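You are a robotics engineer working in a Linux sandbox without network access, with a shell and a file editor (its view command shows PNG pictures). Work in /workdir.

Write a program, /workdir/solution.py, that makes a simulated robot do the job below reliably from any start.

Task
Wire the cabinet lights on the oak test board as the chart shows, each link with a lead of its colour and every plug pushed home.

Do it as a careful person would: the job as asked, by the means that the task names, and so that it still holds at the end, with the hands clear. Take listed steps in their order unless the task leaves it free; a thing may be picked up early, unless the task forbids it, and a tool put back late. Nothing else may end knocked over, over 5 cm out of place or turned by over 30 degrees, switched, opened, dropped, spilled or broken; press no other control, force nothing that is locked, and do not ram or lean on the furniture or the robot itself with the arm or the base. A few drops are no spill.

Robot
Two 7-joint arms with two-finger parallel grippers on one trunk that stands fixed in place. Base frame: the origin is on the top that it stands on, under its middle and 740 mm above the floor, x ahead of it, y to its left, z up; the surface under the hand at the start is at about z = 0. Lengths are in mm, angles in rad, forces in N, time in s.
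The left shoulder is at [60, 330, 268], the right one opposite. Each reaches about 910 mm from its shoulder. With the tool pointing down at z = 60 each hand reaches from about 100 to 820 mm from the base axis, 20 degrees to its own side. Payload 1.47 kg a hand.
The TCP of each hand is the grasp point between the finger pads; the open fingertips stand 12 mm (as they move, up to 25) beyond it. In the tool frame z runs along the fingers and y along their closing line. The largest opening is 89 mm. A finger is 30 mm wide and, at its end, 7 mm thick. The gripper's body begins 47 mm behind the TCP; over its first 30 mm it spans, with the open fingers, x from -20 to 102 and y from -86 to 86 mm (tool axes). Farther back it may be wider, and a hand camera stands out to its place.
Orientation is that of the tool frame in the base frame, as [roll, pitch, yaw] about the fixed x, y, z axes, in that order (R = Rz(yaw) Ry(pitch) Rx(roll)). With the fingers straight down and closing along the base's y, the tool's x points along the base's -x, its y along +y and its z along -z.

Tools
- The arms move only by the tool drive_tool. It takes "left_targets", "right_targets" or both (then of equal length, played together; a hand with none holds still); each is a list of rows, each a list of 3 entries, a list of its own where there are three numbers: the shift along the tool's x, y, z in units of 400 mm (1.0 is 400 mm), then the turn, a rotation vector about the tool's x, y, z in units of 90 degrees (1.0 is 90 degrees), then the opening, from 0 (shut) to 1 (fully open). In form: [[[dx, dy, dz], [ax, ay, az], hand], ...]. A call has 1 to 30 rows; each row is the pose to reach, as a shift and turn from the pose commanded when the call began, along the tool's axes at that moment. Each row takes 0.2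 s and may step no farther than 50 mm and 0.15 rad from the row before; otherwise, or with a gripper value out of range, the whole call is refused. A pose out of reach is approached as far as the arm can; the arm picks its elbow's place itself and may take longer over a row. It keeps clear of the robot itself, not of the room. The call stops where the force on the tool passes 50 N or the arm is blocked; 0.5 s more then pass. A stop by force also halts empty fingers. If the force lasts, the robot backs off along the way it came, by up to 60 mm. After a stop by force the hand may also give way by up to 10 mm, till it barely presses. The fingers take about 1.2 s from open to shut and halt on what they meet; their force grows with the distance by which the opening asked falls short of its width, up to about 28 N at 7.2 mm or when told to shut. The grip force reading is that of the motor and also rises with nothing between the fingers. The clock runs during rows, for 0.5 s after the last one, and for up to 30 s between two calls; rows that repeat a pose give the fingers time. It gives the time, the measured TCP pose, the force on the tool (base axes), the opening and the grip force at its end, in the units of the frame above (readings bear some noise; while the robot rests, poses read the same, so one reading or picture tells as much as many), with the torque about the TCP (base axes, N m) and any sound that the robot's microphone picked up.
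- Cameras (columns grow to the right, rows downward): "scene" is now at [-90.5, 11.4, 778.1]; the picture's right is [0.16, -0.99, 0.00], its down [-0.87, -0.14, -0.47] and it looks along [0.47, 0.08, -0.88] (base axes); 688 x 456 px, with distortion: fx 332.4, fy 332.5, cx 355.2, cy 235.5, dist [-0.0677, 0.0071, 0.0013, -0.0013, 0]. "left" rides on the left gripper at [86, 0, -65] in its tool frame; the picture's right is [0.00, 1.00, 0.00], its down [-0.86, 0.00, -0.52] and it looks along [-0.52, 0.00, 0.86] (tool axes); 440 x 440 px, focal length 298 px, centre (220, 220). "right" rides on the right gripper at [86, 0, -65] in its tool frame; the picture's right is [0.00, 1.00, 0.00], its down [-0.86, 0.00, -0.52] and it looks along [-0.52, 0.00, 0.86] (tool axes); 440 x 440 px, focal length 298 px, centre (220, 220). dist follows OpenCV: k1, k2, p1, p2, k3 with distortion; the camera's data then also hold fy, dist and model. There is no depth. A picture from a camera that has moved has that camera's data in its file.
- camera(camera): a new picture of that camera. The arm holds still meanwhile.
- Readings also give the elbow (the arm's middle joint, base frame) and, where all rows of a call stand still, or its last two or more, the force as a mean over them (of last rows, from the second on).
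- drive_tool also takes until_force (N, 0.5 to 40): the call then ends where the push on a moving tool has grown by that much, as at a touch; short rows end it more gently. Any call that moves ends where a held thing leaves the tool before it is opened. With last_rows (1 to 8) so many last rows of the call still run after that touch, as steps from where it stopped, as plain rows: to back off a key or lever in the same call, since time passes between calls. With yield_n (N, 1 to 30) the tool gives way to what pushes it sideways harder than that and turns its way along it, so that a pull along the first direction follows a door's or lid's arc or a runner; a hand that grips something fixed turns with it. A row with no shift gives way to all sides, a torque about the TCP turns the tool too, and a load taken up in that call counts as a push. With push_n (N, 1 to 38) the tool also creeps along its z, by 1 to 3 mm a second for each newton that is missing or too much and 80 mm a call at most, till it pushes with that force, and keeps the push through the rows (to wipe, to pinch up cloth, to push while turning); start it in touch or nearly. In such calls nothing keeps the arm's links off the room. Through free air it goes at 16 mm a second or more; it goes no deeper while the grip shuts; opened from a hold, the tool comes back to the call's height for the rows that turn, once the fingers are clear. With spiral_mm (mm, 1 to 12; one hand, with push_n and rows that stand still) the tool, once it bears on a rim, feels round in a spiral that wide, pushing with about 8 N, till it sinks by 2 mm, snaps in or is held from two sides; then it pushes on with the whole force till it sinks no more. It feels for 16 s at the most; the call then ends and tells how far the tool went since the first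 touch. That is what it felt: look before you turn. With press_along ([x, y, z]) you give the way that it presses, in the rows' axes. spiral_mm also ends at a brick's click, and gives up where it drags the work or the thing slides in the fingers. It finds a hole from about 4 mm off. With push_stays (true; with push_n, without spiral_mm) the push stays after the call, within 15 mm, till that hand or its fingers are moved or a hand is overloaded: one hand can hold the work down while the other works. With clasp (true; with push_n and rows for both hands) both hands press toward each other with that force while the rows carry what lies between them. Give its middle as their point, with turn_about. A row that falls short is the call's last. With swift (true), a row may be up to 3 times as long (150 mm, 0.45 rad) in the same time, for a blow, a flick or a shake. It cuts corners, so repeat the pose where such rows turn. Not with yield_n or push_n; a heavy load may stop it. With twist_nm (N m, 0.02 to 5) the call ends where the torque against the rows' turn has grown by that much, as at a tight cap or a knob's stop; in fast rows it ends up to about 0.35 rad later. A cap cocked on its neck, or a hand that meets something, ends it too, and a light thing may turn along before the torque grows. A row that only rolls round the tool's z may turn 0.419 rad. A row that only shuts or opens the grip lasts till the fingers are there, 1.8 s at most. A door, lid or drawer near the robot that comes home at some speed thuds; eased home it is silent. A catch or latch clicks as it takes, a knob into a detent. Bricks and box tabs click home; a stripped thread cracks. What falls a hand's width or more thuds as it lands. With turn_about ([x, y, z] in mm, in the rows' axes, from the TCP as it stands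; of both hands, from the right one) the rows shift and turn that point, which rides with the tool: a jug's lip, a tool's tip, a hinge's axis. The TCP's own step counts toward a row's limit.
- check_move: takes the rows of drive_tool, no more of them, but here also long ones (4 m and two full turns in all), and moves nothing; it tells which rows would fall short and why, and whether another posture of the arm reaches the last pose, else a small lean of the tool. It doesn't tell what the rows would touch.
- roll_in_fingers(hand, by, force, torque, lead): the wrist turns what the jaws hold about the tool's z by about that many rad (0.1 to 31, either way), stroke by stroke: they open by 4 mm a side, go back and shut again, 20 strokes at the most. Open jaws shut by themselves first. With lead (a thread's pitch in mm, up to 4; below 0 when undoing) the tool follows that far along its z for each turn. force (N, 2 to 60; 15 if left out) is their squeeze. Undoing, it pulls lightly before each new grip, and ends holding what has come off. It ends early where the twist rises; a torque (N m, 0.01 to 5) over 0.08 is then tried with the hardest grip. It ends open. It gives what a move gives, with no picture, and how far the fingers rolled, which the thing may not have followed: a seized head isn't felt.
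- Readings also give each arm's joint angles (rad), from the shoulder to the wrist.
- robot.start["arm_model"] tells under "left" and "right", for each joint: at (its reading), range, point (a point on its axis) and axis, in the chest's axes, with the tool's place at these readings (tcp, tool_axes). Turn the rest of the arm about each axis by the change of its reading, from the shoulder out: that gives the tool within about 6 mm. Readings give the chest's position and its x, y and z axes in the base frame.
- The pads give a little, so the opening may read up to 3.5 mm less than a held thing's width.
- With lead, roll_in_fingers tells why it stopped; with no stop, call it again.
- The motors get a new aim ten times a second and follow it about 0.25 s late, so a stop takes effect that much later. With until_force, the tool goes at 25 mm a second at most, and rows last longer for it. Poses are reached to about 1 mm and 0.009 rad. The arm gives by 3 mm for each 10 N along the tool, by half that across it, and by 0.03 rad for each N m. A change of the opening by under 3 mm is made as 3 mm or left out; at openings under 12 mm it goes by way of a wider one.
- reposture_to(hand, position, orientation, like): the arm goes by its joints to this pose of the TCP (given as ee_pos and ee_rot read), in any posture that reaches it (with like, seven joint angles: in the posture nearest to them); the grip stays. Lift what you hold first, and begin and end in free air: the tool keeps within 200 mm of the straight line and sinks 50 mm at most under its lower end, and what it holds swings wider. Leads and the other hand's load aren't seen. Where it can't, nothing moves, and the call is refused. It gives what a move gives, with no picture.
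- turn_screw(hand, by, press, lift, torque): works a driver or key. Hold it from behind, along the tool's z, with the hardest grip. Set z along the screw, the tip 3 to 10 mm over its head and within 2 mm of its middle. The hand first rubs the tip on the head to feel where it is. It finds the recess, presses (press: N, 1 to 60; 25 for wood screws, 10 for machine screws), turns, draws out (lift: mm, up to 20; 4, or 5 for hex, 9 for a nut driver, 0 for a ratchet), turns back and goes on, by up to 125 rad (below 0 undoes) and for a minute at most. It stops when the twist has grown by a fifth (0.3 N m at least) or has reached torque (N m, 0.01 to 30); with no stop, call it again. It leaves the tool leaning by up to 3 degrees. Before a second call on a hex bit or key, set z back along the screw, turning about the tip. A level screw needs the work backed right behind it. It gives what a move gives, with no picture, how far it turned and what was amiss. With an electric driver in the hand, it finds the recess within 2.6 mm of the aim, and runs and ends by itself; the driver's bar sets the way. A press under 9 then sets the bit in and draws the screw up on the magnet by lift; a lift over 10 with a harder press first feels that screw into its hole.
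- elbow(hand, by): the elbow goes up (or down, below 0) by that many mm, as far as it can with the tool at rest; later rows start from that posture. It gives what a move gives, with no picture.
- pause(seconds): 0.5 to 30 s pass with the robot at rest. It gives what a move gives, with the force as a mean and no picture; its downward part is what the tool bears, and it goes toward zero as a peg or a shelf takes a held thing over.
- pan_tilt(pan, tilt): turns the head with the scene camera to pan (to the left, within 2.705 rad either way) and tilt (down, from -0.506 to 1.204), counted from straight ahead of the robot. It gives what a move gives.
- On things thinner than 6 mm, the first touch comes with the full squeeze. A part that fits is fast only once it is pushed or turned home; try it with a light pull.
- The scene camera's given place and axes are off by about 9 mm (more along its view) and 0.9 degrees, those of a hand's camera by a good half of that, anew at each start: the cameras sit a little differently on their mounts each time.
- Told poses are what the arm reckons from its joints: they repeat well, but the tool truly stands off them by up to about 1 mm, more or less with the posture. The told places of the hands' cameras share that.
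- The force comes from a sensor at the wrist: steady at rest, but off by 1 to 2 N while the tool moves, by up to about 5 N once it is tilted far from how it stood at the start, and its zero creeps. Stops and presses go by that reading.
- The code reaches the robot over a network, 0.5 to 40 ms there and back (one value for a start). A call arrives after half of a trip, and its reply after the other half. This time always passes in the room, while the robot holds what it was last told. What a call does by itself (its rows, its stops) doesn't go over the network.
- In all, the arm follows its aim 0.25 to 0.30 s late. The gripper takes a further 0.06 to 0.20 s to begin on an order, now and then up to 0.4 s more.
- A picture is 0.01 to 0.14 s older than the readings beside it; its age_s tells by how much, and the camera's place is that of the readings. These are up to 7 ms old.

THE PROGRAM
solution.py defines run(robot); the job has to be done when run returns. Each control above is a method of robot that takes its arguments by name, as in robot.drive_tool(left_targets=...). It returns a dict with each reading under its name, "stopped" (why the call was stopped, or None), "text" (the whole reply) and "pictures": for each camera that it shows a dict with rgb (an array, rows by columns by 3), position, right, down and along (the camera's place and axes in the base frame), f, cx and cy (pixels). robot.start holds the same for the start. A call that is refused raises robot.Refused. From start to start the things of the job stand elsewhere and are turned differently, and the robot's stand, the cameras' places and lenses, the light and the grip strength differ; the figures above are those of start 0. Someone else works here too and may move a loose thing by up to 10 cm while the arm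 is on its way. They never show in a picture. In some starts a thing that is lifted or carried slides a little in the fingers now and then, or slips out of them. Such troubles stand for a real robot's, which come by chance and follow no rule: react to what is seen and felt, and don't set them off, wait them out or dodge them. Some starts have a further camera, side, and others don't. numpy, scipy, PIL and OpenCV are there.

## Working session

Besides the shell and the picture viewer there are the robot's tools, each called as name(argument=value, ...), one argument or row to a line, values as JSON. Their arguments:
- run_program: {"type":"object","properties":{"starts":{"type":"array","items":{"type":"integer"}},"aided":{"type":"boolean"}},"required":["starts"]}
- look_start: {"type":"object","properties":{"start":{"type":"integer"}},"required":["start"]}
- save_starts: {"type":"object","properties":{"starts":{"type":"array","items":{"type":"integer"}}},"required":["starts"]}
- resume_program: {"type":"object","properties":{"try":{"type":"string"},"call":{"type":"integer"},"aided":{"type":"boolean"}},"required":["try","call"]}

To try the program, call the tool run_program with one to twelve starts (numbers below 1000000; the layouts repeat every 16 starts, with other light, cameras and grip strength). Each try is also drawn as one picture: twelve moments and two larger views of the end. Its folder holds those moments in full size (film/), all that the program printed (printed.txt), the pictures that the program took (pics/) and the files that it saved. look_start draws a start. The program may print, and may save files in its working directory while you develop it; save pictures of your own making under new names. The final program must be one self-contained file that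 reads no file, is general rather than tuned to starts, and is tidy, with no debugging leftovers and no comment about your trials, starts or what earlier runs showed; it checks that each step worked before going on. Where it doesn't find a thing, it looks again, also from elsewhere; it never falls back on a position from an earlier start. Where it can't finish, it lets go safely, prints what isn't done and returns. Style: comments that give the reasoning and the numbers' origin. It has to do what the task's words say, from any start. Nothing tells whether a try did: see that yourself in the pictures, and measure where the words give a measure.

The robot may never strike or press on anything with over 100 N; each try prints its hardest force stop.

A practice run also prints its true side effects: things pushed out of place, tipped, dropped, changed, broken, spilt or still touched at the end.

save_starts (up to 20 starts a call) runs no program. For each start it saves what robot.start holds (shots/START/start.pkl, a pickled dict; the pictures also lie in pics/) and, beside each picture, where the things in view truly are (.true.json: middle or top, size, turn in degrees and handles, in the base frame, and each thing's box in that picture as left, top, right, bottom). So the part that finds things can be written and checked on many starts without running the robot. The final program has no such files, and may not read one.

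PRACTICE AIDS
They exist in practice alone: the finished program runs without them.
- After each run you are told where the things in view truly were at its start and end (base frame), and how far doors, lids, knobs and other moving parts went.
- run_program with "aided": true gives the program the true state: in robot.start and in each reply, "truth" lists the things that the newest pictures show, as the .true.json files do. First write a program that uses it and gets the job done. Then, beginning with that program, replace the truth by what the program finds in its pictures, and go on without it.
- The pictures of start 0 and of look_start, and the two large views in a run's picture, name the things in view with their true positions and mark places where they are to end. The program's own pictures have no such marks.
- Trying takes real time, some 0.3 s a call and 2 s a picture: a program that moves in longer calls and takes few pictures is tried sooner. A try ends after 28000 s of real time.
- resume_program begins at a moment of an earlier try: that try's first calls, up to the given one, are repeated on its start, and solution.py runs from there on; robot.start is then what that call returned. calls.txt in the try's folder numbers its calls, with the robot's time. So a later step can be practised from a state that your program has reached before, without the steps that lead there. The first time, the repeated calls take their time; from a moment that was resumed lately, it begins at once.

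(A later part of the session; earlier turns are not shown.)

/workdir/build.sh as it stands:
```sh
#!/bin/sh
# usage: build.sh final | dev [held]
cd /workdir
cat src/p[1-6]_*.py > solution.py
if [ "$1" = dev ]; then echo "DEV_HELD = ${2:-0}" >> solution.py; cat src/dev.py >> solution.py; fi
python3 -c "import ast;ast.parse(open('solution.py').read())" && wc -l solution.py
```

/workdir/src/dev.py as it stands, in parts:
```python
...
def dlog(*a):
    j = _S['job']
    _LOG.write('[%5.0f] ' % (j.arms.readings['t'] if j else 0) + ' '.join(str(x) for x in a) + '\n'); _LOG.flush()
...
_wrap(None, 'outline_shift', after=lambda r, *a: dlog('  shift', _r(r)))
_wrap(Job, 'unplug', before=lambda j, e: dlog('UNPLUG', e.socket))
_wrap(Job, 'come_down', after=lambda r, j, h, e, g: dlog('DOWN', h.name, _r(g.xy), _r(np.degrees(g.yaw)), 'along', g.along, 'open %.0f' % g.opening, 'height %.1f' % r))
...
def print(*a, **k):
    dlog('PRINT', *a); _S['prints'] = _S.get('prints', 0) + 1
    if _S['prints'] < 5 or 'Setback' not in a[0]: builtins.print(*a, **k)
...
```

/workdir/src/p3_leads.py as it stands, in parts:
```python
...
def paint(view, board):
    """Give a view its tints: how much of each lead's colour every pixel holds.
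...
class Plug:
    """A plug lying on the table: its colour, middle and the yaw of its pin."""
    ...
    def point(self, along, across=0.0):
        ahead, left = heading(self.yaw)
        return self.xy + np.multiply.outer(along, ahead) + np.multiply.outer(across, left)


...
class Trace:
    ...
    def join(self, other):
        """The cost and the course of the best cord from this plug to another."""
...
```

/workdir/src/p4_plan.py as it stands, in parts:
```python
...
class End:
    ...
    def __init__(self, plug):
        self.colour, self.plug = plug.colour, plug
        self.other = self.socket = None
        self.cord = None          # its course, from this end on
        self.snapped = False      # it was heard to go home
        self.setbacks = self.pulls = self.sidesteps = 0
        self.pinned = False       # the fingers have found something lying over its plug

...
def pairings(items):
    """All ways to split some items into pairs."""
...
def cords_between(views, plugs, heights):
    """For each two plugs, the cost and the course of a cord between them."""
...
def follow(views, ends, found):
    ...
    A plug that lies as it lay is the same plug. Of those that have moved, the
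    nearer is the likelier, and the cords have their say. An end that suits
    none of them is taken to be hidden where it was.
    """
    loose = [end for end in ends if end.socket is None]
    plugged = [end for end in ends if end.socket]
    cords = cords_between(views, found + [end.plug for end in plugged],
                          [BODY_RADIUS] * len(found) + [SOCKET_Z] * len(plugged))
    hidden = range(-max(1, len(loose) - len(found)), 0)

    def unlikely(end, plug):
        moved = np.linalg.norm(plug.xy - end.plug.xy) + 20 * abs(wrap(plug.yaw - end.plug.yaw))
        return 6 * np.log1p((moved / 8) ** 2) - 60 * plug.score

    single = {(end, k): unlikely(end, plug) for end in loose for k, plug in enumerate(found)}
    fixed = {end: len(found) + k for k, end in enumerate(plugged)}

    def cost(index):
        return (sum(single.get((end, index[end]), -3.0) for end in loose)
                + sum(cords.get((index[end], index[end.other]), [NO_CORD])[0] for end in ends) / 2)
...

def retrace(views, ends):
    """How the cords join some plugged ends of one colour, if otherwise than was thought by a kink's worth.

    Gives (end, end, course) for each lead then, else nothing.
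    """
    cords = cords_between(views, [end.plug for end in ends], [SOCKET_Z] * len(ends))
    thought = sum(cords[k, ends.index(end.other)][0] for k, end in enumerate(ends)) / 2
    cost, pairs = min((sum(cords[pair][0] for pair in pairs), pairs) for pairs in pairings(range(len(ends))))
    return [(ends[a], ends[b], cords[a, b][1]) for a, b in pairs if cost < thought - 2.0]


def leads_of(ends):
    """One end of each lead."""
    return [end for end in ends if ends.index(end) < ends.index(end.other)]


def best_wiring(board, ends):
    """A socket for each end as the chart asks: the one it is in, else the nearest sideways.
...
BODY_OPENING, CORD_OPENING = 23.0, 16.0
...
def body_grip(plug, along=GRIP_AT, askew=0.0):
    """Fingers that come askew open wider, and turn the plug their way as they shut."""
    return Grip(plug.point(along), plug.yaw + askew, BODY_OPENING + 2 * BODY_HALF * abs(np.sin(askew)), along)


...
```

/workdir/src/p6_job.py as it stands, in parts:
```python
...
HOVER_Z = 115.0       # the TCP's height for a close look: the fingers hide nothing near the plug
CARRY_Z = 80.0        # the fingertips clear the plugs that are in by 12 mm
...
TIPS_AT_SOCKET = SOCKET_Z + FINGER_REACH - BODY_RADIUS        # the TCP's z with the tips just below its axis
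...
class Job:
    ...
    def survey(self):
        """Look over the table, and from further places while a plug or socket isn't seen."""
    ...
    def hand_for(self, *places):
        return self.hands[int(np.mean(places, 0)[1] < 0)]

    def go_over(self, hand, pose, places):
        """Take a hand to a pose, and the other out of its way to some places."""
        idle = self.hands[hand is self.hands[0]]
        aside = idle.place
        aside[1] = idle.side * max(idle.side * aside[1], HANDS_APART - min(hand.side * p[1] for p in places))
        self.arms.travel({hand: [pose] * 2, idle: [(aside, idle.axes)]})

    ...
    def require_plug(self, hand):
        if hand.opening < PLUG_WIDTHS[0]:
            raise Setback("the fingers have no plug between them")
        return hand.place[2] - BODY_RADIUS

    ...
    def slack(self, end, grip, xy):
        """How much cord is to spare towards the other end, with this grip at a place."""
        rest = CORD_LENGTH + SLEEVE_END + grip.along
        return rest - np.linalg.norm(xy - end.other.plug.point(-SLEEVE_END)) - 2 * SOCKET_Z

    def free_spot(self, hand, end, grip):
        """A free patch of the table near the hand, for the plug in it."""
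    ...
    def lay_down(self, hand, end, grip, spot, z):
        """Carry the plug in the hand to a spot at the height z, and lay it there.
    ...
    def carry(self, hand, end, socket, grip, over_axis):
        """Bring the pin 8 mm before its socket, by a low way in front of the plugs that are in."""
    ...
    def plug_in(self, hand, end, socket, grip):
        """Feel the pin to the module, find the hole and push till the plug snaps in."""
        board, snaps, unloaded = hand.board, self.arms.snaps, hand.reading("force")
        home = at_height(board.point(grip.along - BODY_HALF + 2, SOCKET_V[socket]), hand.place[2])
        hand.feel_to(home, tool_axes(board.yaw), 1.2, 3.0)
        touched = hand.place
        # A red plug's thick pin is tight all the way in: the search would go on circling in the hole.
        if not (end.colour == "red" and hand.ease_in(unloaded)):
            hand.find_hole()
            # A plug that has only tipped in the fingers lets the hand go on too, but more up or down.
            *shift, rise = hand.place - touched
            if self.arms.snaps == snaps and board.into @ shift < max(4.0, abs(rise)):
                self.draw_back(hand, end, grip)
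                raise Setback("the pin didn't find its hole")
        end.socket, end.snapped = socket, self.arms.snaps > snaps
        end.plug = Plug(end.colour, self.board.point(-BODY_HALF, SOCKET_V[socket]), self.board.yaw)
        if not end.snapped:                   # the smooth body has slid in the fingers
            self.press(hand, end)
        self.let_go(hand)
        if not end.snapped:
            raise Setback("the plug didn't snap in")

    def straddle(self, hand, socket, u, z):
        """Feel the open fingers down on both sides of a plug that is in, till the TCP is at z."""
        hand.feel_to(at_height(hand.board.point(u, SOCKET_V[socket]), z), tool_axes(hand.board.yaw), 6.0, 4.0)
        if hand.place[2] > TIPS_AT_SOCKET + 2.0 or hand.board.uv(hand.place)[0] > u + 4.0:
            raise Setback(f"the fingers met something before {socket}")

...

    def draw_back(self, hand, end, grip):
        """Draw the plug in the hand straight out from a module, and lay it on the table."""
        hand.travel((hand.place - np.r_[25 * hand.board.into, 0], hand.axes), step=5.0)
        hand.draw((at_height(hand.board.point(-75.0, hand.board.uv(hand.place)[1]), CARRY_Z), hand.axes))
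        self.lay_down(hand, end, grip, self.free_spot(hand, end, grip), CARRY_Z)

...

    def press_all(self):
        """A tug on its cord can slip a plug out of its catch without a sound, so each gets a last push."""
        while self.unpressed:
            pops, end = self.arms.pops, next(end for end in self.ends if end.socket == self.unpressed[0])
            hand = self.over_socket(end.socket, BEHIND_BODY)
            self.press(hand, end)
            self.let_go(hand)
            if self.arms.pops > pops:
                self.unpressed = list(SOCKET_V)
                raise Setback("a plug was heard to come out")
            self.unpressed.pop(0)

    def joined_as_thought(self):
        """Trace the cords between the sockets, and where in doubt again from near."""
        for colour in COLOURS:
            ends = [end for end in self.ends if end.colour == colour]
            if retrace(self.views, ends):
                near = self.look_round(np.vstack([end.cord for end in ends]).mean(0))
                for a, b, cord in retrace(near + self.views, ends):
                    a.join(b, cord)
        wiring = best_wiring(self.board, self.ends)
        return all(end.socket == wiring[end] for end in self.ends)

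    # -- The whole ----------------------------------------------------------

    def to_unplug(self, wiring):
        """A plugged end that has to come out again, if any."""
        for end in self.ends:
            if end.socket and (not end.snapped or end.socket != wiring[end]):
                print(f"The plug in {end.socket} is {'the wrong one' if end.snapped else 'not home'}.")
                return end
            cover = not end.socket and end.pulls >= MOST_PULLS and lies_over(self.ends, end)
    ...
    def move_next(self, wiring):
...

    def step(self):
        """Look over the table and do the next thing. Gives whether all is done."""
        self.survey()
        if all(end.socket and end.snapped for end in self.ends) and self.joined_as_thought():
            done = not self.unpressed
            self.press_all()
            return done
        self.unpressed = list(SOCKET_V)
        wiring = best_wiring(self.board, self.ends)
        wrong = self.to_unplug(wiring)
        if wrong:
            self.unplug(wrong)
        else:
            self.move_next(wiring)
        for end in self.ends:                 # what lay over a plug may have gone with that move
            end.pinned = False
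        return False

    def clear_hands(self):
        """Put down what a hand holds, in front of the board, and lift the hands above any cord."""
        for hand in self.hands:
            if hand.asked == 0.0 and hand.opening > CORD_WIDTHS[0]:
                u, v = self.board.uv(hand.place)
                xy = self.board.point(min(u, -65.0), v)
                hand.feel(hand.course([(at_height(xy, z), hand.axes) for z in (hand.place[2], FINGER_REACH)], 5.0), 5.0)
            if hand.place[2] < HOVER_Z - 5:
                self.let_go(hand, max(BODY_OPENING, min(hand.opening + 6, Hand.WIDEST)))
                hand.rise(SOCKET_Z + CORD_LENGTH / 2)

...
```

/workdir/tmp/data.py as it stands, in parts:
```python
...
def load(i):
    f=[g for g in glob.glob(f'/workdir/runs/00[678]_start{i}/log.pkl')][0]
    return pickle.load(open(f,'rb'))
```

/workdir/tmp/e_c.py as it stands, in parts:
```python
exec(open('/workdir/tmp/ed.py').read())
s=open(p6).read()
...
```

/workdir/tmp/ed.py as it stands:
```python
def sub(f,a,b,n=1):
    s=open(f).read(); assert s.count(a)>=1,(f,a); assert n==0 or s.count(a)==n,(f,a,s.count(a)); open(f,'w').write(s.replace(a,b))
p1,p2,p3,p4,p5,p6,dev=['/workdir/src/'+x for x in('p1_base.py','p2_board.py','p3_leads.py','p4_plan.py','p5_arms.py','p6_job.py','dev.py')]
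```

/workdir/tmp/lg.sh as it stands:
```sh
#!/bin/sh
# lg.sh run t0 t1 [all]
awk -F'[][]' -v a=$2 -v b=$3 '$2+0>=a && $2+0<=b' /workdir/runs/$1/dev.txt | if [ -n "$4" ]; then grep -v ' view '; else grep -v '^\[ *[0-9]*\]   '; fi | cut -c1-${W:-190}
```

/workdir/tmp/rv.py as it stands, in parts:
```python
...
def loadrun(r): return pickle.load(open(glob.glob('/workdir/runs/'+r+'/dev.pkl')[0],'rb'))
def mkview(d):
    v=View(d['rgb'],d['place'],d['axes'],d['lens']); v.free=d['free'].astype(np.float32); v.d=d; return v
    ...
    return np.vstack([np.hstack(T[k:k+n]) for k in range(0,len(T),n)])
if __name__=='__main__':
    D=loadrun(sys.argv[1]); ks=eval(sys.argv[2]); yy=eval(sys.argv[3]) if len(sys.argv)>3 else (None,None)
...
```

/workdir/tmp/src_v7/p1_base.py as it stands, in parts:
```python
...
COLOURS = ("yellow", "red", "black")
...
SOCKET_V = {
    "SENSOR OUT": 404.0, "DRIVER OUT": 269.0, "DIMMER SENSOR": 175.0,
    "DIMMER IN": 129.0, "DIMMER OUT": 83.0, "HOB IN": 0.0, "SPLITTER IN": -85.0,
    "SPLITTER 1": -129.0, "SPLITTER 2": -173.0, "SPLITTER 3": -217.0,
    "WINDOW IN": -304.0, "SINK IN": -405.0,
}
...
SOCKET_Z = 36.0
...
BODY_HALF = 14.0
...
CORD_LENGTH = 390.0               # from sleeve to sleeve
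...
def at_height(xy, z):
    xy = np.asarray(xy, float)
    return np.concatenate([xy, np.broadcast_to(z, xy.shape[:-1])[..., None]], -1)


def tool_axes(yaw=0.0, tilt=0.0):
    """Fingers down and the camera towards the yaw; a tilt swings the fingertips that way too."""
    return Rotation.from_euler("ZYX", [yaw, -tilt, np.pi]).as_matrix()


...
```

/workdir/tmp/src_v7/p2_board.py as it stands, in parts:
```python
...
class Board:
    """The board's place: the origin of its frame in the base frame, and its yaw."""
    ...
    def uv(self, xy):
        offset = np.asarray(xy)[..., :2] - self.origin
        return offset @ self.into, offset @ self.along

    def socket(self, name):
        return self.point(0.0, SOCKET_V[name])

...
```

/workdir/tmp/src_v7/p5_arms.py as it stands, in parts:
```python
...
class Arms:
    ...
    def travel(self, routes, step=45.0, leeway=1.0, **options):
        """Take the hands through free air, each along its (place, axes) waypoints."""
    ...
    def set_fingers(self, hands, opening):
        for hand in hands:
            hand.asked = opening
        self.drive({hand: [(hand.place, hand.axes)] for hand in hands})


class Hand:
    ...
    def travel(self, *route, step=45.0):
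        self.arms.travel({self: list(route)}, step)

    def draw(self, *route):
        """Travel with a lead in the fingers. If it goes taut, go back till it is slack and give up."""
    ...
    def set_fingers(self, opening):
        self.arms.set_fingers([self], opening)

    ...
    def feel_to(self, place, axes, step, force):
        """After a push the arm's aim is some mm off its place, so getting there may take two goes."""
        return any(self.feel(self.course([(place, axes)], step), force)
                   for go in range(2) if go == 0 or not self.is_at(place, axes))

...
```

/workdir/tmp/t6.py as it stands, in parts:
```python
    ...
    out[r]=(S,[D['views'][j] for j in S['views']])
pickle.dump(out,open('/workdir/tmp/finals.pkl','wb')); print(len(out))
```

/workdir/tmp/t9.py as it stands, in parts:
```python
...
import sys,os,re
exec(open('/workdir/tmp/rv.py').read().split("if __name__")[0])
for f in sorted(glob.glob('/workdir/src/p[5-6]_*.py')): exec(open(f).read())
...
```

View /workdir/tmp/a.png

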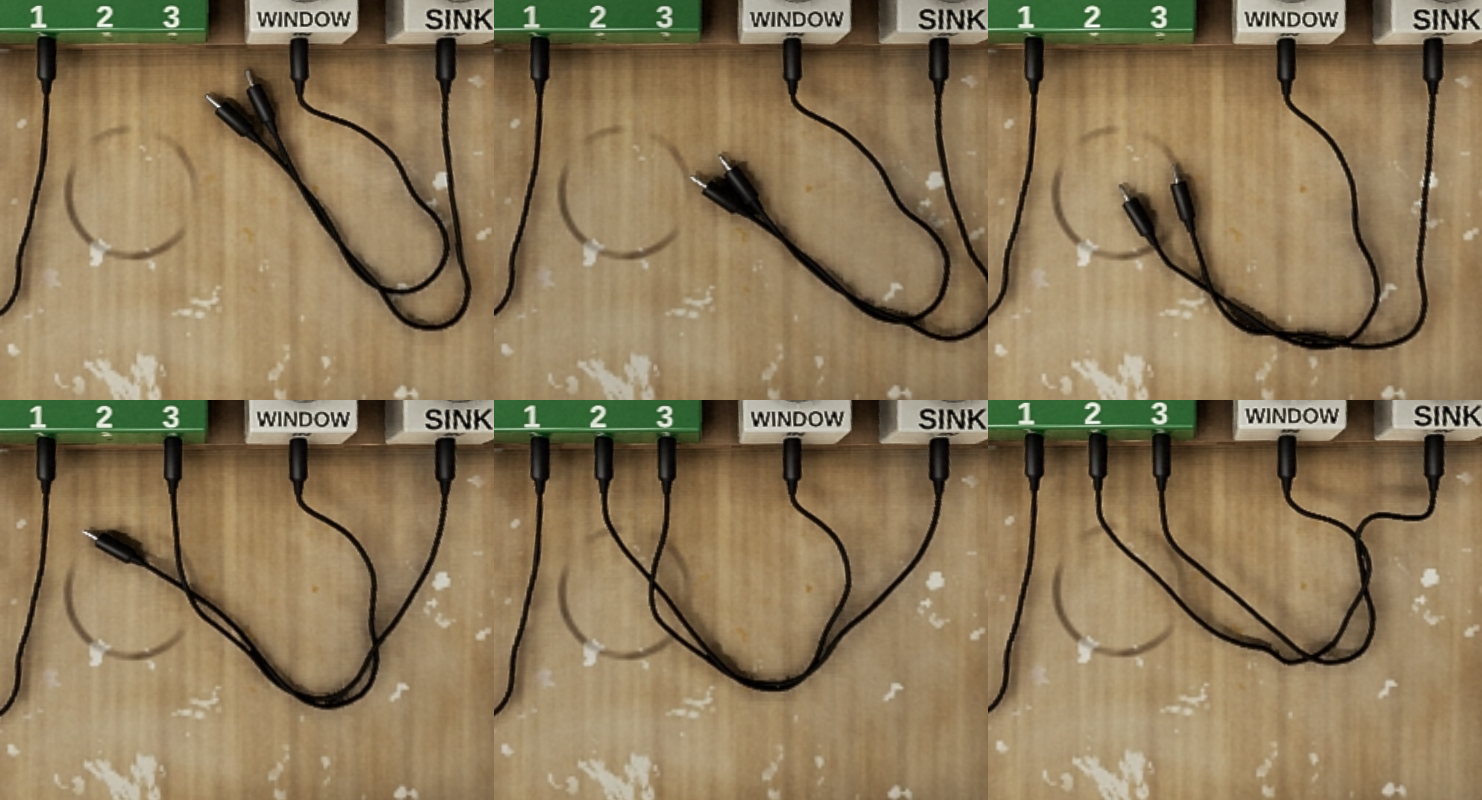

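```bash
cd /workdir; cat > tmp/e_d.py <<'E'
exec(open('/workdir/tmp/ed.py').read())
s=open(p4).read()
a=s.index('def retrace('); b=s.index('def leads_of(')
s=s[:a]+'''def rival_leads(views, ends):
    """Another way in which some plugged ends of one colour may be joined, as (end, end, cord) for its new leads.

    Cords that cross cleanly put any other way 5 or more behind. Where they are
    twisted together, both ways look alike.
    """
    cords = cords_between(views, [end.plug for end in ends], [SOCKET_Z] * len(ends))
    thought = sum(cords[k, ends.index(end.other)][0] for k, end in enumerate(ends)) / 2
    for cost, pairs in sorted((sum(cords[pair][0] for pair in pairs), pairs) for pairs in pairings(range(len(ends)))):
        new = [(ends[a], ends[b], cords[a, b][1]) for a, b in pairs if ends[a].other is not ends[b]]
        if new and cost < thought + 3.5 and not any(a.proven or b.proven for a, b, _ in new):
            return new
    return []


'''+s[b:]
open(p4,'w').write(s)
sub(p4,'''        self.pinned = False ''','''        self.proven = False       # its cord was felt to lead where it is thought to
        self.pinned = False ''')
sub(p4,'''    hidden = range(-max(1, len(loose) - len(found)), 0)
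''','''    hidden = range(-max(1, len(loose) - len(found)), 0)
    for end in ends:
        end.proven &= len(loose) < 2          # two loose plugs can be mixed up
''')
s=open(p6).read()
a=s.index('    def draw_back('); b=s.index('    def press_all(')
s=s[:a]+'''    def draw_out(self, hand):
        """Draw the plug in the hand straight out from a module, and lift it before the others."""
        hand.travel((hand.place - np.r_[25 * hand.board.into, 0], hand.axes), step=5.0)
        hand.draw((at_height(hand.board.point(-75.0, hand.board.uv(hand.place)[1]), CARRY_Z), hand.axes))

    def put_away(self, hand, end, grip):
        self.lay_down(hand, end, grip, self.free_spot(hand, end, grip), CARRY_Z)

    # -- Checking and mending -----------------------------------------------

    def over_socket(self, socket, u, *places):
        """Bring the nearer hand over a plug that is in, with room to go on to some places."""
        hand = self.hand_for(self.board.socket(socket), *places)
        hand.asked = BODY_OPENING
        xy = hand.board.point(u, SOCKET_V[socket])
        self.go_over(hand, (at_height(xy, CARRY_Z), tool_axes(hand.board.yaw)), [xy, *places])
        return hand

    def unplug(self, end, *places):
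        """Take a plug out of its socket. Gives the hand that holds it, and its grip."""
        grip = body_grip(end.plug)
        hand = self.over_socket(end.socket, grip.along - BODY_HALF, *places)
        self.straddle(hand, end.socket, grip.along - BODY_HALF, TIPS_AT_SOCKET)
        hand.set_fingers(0.0)
        end.socket = None
        self.require_plug(hand)
        self.draw_out(hand)
        return hand, grip

    def mend(self, end, socket):
        """Unplug an end. If it belongs in another socket that is free, it goes straight there."""
        elsewhere = socket not in self.plugged
        hand, grip = self.unplug(end)
        if elsewhere:
            self.carry(hand, end, socket, grip, TIPS_AT_SOCKET - SOCKET_Z)
            self.plug_in(hand, end, socket, grip)
        else:
            self.put_away(hand, end, grip)

    def sound_out(self, rivals):
        """Feel whether some leads are joined as thought, or else as their rivals say.

        The outermost plug in doubt is at least 87 mm from the next. Its partner
        is unplugged and led along the board, 40 mm farther than that lead could
        reach: its cord has to go taut on the way, and any other stays slack.
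        """
        anchor = max((end for lead in rivals for end in lead[:2]), key=lambda end: abs(SOCKET_V[end.socket]))
        end, v = anchor.other, SOCKET_V[anchor.socket]
        print(f"The cords are twisted together; feeling whether {anchor.socket} leads to {end.socket}.")
        near, far = (self.board.point(-100.0, v - np.sign(v) * (CORD_LENGTH + more)) for more in (-80.0, 20.0))
        hand, grip = self.unplug(end, far)
        hand.draw((at_height(near, HOVER_Z), hand.axes))
        if not hand.feel_to(at_height(far, HOVER_Z), hand.axes, 5.0, 3.0):
            for a, b, cord in rivals:
                a.join(b, cord)
        self.require_plug(hand)
        end.proven = True
        hand.feel_to(at_height(near, HOVER_Z), hand.axes, 20.0, 7.0)
        self.put_away(hand, end, grip)

'''+s[b:]
a=s.index('    def joined_as_thought('); b=s.index('    # -- The whole')
s=s[:a]+s[b:]
a=s.index('    def step(self)'); b=s.index('    def clear_hands(')
s=s[:a]+'''    def step(self):
        """Look over the table and do the next thing. Gives whether all is done."""
        self.survey()
        wiring = best_wiring(self.board, self.ends)
        wrong, rivals = self.to_unplug(wiring), []
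        if not wrong and all(end.socket for end in self.ends):
            rivals = max((rival_leads(self.views, [end for end in self.ends if end.colour == c]) for c in COLOURS),
                         key=len)
            if not rivals:
                done = not self.unpressed
                self.press_all()
                return done
        self.unpressed = list(SOCKET_V)
        if wrong:
            self.mend(wrong, wiring[wrong])
        elif rivals:
            self.sound_out(rivals)
        else:
            self.move_next(wiring)
        for end in self.ends:                 # what lay over a plug may have gone with that move
            end.pinned = False
        return False

'''+s[b:]
s=s.replace('''                self.draw_back(hand, end, grip)
''','''                self.draw_out(hand)
                self.put_away(hand, end, grip)
''')
open(p6,'w').write(s)
sub(dev,"before=lambda j, e: dlog('UNPLUG', e.socket))","before=lambda j, e, *a: dlog('UNPLUG', e.socket))")
E
python3 tmp/e_d.py; grep -n draw_back src/p*.py; cat > tmp/t10.py <<'E'
import sys,os
exec(open('/workdir/tmp/rv.py').read().split("if __name__")[0])
F=pickle.load(open('/workdir/tmp/finals.pkl','rb'))
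for r in ('039_start250','040_start250','041_start250'):
    D=loadrun(r)
    for k in (-2,-1): S=D['states'][k]; F[r+str(k)]=(S,[D['views'][j] for j in S['views']])
out=[]
for r,(S,vs) in F.items():
    b=Board(*S['board']); V=[paint(mkview(d),b) for d in vs]; m=[]
    for col in ('red','black'):
        idx=[i for i,e in enumerate(S['ends']) if e['colour']==col]
        plugs=[Plug(col,S['ends'][i]['xy'],S['ends'][i]['yaw']) for i in idx]
        cords=cords_between(V,plugs,[SOCKET_Z]*len(idx))
        th=sorted({tuple(sorted((k,idx.index(S['ends'][i]['other'])))) for k,i in enumerate(idx)})
        m.append(min(sum(cords[p][0] for p in ps) for ps in pairings(range(len(idx))) if sorted(ps)!=th)-sum(cords[p][0] for p in th))
    out.append('%s %.0f/%.1f'%(r.replace('_start',':'),*m))
print('  '.join(out))
E
python3 tmp/t10.py; python3 tmp/mkres.py 8 040_start250:4 036_start250:37
```

```text
036:209 72/6.7  036:211 73/6.2  036:213 73/6.2  036:214 72/6.0  036:215 72/10.9  036:218 71/6.8  036:219 71/8.3  036:220 72/5.9  036:223 71/6.0  036:234 71/7.9  036:236 72/6.3  036:250 73/-3.7  028:192 70/6.1  028:193 71/6.7  028:194 72/6.1  028:196 72/6.1  028:197 71/9.3  028:199 72/8.9  028:200 72/7.9  028:203 71/8.0  028:204 72/6.2  028:205 70/7.7  028:207 72/5.0  026:101 72/6.9  026:102 71/7.5  026:107 71/5.3  026:108 70/6.6  026:109 70/5.5  026:110 71/6.5  026:111 72/6.7  026:119 71/7.1  026:122 73/8.0  026:123 73/5.4  026:127 73/5.8  024:100 72/6.9  024:101 72/5.5  024:102 72/5.9  024:103 70/6.4  024:104 72/7.8  024:105 70/9.2  024:106 71/6.1  024:107 72/5.0  024:96 70/10.5  024:97 72/7.0  024:98 72/7.6  024:99 72/6.9  039:250-2 71/6.9  039:250-1 71/6.9  040:250-2 72/-0.2  040:250-1 72/0.0  041:250-2 72/-0.4  041:250-1 72/-0.6
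1998 solution.py
040_start250:4 834.4 SURVEY 4 
[  834]   #80
036_start250:37 1147.8 SURVEY 37 
[ 1148]   #696
```

resume_program(
  try="036_start250",
  call=695,
)

```text
start 250: the program ran to its end; ended at 1287 s after 68 calls; force stops 0; side effects: none; picture: runs/042_start250/film.png
truly, at the start (base frame, mm): yellow lead middle [332.0, 289.0, 3.0]; yellow plug middle [445.0, 240.0, 7.0], turned -128.0 degrees; yellow plug middle [409.0, 192.0, 7.0], turned -128.0 degrees; red lead middle [315.0, 81.0, 3.0]; red plug middle [427.0, 128.0, 7.0], turned -82.0 degrees; red plug middle [436.0, 69.0, 7.0], turned -82.0 degrees; red lead middle [345.0, -81.0, 3.0]; red plug middle [439.0, -4.0, 7.0], turned -65.0 degrees; red plug middle [465.0, -58.0, 7.0], turned -65.0 degrees; black lead middle [309.0, -181.0, 3.0]; black plug middle [417.0, -121.0, 7.0], turned -75.0 degrees; black plug middle [432.0, -179.0, 7.0], turned -75.0 degrees; black lead middle [334.0, -311.0, 4.0]; black plug middle [428.0, -232.0, 6.0], turned -64.0 degrees; black plug middle [455.0, -285.0, 6.0], turned -61.0 degrees; black lead middle [311.0, -332.0, 6.0]
truly, at the end (base frame, mm): yellow lead middle [373.0, 226.0, 19.0]; yellow plug middle [478.0, 340.0, 36.0], turned -90.0 degrees; yellow plug middle [478.0, 111.0, 36.0], turned -90.0 degrees; red lead middle [363.0, 133.0, 18.0]; red plug middle [476.0, 205.0, 36.0], turned -90.0 degrees; red plug middle [476.0, 65.0, 36.0], turned -90.0 degrees; red lead middle [365.0, -64.0, 18.0]; red plug middle [476.0, 19.0, 36.0], turned -90.0 degrees; red plug middle [476.0, -149.0, 36.0], turned -90.0 degrees; black lead middle [362.0, -129.0, 17.0]; black plug middle [478.0, -65.0, 36.0], turned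 -90.0 degrees; black plug middle [478.0, -193.0, 36.0], turned -90.0 degrees; black lead middle [371.0, -349.0, 19.0]; black plug middle [478.0, -281.0, 36.0], turned -90.0 degrees; black plug middle [477.0, -368.0, 36.0], turned -90.0 degrees; black lead middle [391.0, -356.0, 24.0]
The cords are twisted together; feeling whether SINK IN leads to SPLITTER 2.
The plug in SPLITTER 3 is the wrong one.
All links are plugged as the chart shows.
plugged 12 surveys 5 t 1287 real 279
```

resume_program(
  try="040_start250",
  call=522,
)

```text
start 250: the program ran to its end; ended at 965 s after 64 calls; force stops 0; side effects: none; picture: runs/043_start250/film.png
truly, at the start (base frame, mm): yellow lead middle [332.0, 289.0, 3.0]; yellow plug middle [445.0, 240.0, 7.0], turned -128.0 degrees; yellow plug middle [409.0, 192.0, 7.0], turned -128.0 degrees; red lead middle [315.0, 81.0, 3.0]; red plug middle [427.0, 128.0, 7.0], turned -82.0 degrees; red plug middle [436.0, 69.0, 7.0], turned -82.0 degrees; red lead middle [345.0, -81.0, 3.0]; red plug middle [439.0, -4.0, 7.0], turned -65.0 degrees; red plug middle [465.0, -58.0, 7.0], turned -65.0 degrees; black lead middle [309.0, -181.0, 3.0]; black plug middle [417.0, -121.0, 7.0], turned -75.0 degrees; black plug middle [432.0, -179.0, 7.0], turned -75.0 degrees; black lead middle [334.0, -311.0, 4.0]; black plug middle [428.0, -232.0, 6.0], turned -64.0 degrees; black plug middle [455.0, -285.0, 6.0], turned -61.0 degrees; black lead middle [311.0, -332.0, 6.0]
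truly, at the end (base frame, mm): yellow lead middle [373.0, 226.0, 19.0]; yellow plug middle [478.0, 340.0, 36.0], turned -90.0 degrees; yellow plug middle [478.0, 111.0, 36.0], turned -90.0 degrees; red lead middle [363.0, 133.0, 18.0]; red plug middle [476.0, 205.0, 36.0], turned -90.0 degrees; red plug middle [476.0, 65.0, 36.0], turned -90.0 degrees; red lead middle [365.0, -64.0, 18.0]; red plug middle [476.0, 19.0, 36.0], turned -90.0 degrees; red plug middle [476.0, -149.0, 36.0], turned -90.0 degrees; black lead middle [362.0, -129.0, 16.0]; black plug middle [478.0, -65.0, 36.0], turned -90.0 degrees; black plug middle [478.0, -193.0, 36.0], turned -90.0 degrees; black lead middle [365.0, -335.0, 18.0]; black plug middle [478.0, -281.0, 36.0], turned -90.0 degrees; black plug middle [477.0, -368.0, 36.0], turned -90.0 degrees; black lead middle [384.0, -343.0, 24.0]
The cords are twisted together; feeling whether SINK IN leads to SPLITTER 2.
The plug in SPLITTER 3 is the wrong one.
All links are plugged as the chart shows.
plugged 12 surveys 5 t 965 real 476
```

```bash
cd /workdir; for r in 042 043; do echo $r; W=130 tmp/lg.sh ${r}_start250 0 3000 | grep -v -e REPOST -e CAL -e CLOSE -e TOOK; grep -A12 'twisted' runs/${r}_start250/dev.txt | cut -c1-170; done
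```

```text
042
[ 1171] SURVEY 0 
[ 1171] PRINT The cords are twisted together; feeling whether SINK IN leads to SPLITTER 2.
[ 1171] UNPLUG SPLITTER 2
[ 1212] LAID [371.4, -204.8]
[ 1214] SURVEY 1 b9(379,-204,-1|1.18)
[ 1214] PRINT The plug in SPLITTER 3 is the wrong one.
[ 1214] UNPLUG SPLITTER 3
[ 1239] PLUGGED SPLITTER 2 right
[ 1241] SURVEY 2 b9(380,-203,-1|1.15)
[ 1241] MOVE b9 -> SPLITTER 3 call 45
[ 1250] DOWN right [369.9, -201.8] -0.6 along -8.0 open 23 height -0.3
[ 1274] PRESSED SPLITTER 3 right u -42.6 opening 6.7 SNAP
[ 1280] PLUGGED SPLITTER 3 right
[ 1282] SURVEY 3 
[ 1287] SURVEY 4 
[ 1287] PRINT All links are plugged as the chart shows.
[ 1171] PRINT The cords are twisted together; feeling whether SINK IN leads to SPLITTER 2.
[ 1171] UNPLUG SPLITTER 2
[ 1171]   #18 8  l [331.8, 260.6, 340.3] F[-0.3, 0.1, -0.1] op88.8 r [462.7, -239.0, 78.6] F[0.0, -1.0, 0.4] op22.7 el [379, -313]  
[ 1179]   #19 5 {'until_force': 4.0} r [464.6, -238.4, 55.5] F[-0.1, -1.2, 0.5] op22.7 el [-308]  
[ 1180]   #20 1  r [464.5, -238.0, 55.4] F[-0.1, 0.7, 0.6] op12.0 el [-308]  
[ 1182]   #21 6  r [440.1, -238.0, 55.0] F[0.4, -1.2, 0.3] op12.0 el [-312]  ['heard: pop']
[ 1184]   #22 2 {'until_force': 7.0} r [410.6, -238.0, 79.6] F[0.3, -1.0, 0.4] op12.0 el [-324]  
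[ 1186]   #23 5 {'until_force': 7.0} r [386.5, -160.6, 115.5] F[0.4, -1.4, 0.4] op12.0 el [-323]  
[ 1190]   #24 21 {'until_force': 3.0} r [388.1, -59.9, 116.1] F[0.1, -1.7, 0.4] op12.0 el [-293]  
[ 1194]   #25 6 {'until_force': 7.0} r [386.8, -159.9, 114.6] F[-0.2, -1.3, 0.1] op12.0 el [-323]  
[ 1199]   #26 8 {'until_force': 7.0} r [363.8, -205.0, 36.9] F[-0.1, -0.8, 0.3] op12.0 el [-314]  
[ 1205]   #27 6 {'until_force': 3.0} r [363.6, -205.0, 25.4] F[0.1, -1.0, 0.4] op12.0 el [-310]  
[ 1207]   #28 1  r [363.6, -205.0, 25.3] F[0.1, -1.1, 0.5] op22.7 el [-310]  
043
[  858] SURVEY 0 
[  858] PRINT The cords are twisted together; feeling whether SINK IN leads to SPLITTER 2.
[  858] UNPLUG SPLITTER 2
[  898] LAID [371.4, -205.3]
[  900] SURVEY 1 b9(378,-202,-6|1.22)
[  900] PRINT The plug in SPLITTER 3 is the wrong one.
[  900] UNPLUG SPLITTER 3
[  926] PLUGGED SPLITTER 2 right
[  928] SURVEY 2 b9(379,-201,-6|1.22)
[  928] MOVE b9 -> SPLITTER 3 call 45
[  938] DOWN right [369.6, -198.1] -5.3 along -8.0 open 23 height 3.3
[  958] PLUGGED SPLITTER 3 right
[  960] SURVEY 3 
[  965] SURVEY 4 
[  965] PRINT All links are plugged as the chart shows.
[  858] PRINT The cords are twisted together; feeling whether SINK IN leads to SPLITTER 2.
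[  858] UNPLUG SPLITTER 2
[  858]   #18 8  l [332.5, 259.6, 339.6] F[0.4, 0.0, 0.4] op88.5 r [463.3, -237.4, 80.1] F[0.1, -0.7, 0.1] op22.7 el [377, -313]  
[  866]   #19 5 {'until_force': 4.0} r [465.0, -238.7, 54.7] F[0.1, -0.7, 0.4] op22.7 el [-307]  
[  867]   #20 1  r [463.9, -237.9, 54.6] F[-0.2, 1.8, 0.6] op12.3 el [-306]  
[  869]   #21 6  r [439.2, -238.9, 54.4] F[0.0, -0.9, 0.1] op12.3 el [-312]  ['heard: pop']
[  870]   #22 2 {'until_force': 7.0} r [411.4, -238.8, 79.9] F[0.3, -0.4, 0.4] op12.3 el [-323]  
[  872]   #23 5 {'until_force': 7.0} r [386.1, -160.0, 115.0] F[0.1, -1.0, 0.0] op12.3 el [-323]  
[  876]   #24 20 {'until_force': 3.0} r [387.2, -59.8, 115.8] F[0.0, -1.3, 0.1] op12.3 el [-293]  
[  881]   #25 6 {'until_force': 7.0} r [386.6, -160.4, 114.4] F[0.0, -0.7, 0.4] op12.3 el [-323]  
[  886]   #26 8 {'until_force': 7.0} r [363.3, -205.9, 36.9] F[0.7, -0.4, 0.1] op12.3 el [-313]  
[  891]   #27 6 {'until_force': 3.0} r [363.9, -204.4, 25.3] F[-0.1, -0.5, 0.5] op12.3 el [-309]  
[  893]   #28 1  r [363.8, -204.5, 25.2] F[-0.1, -0.5, 0.4] op22.7 el [-309]  
```

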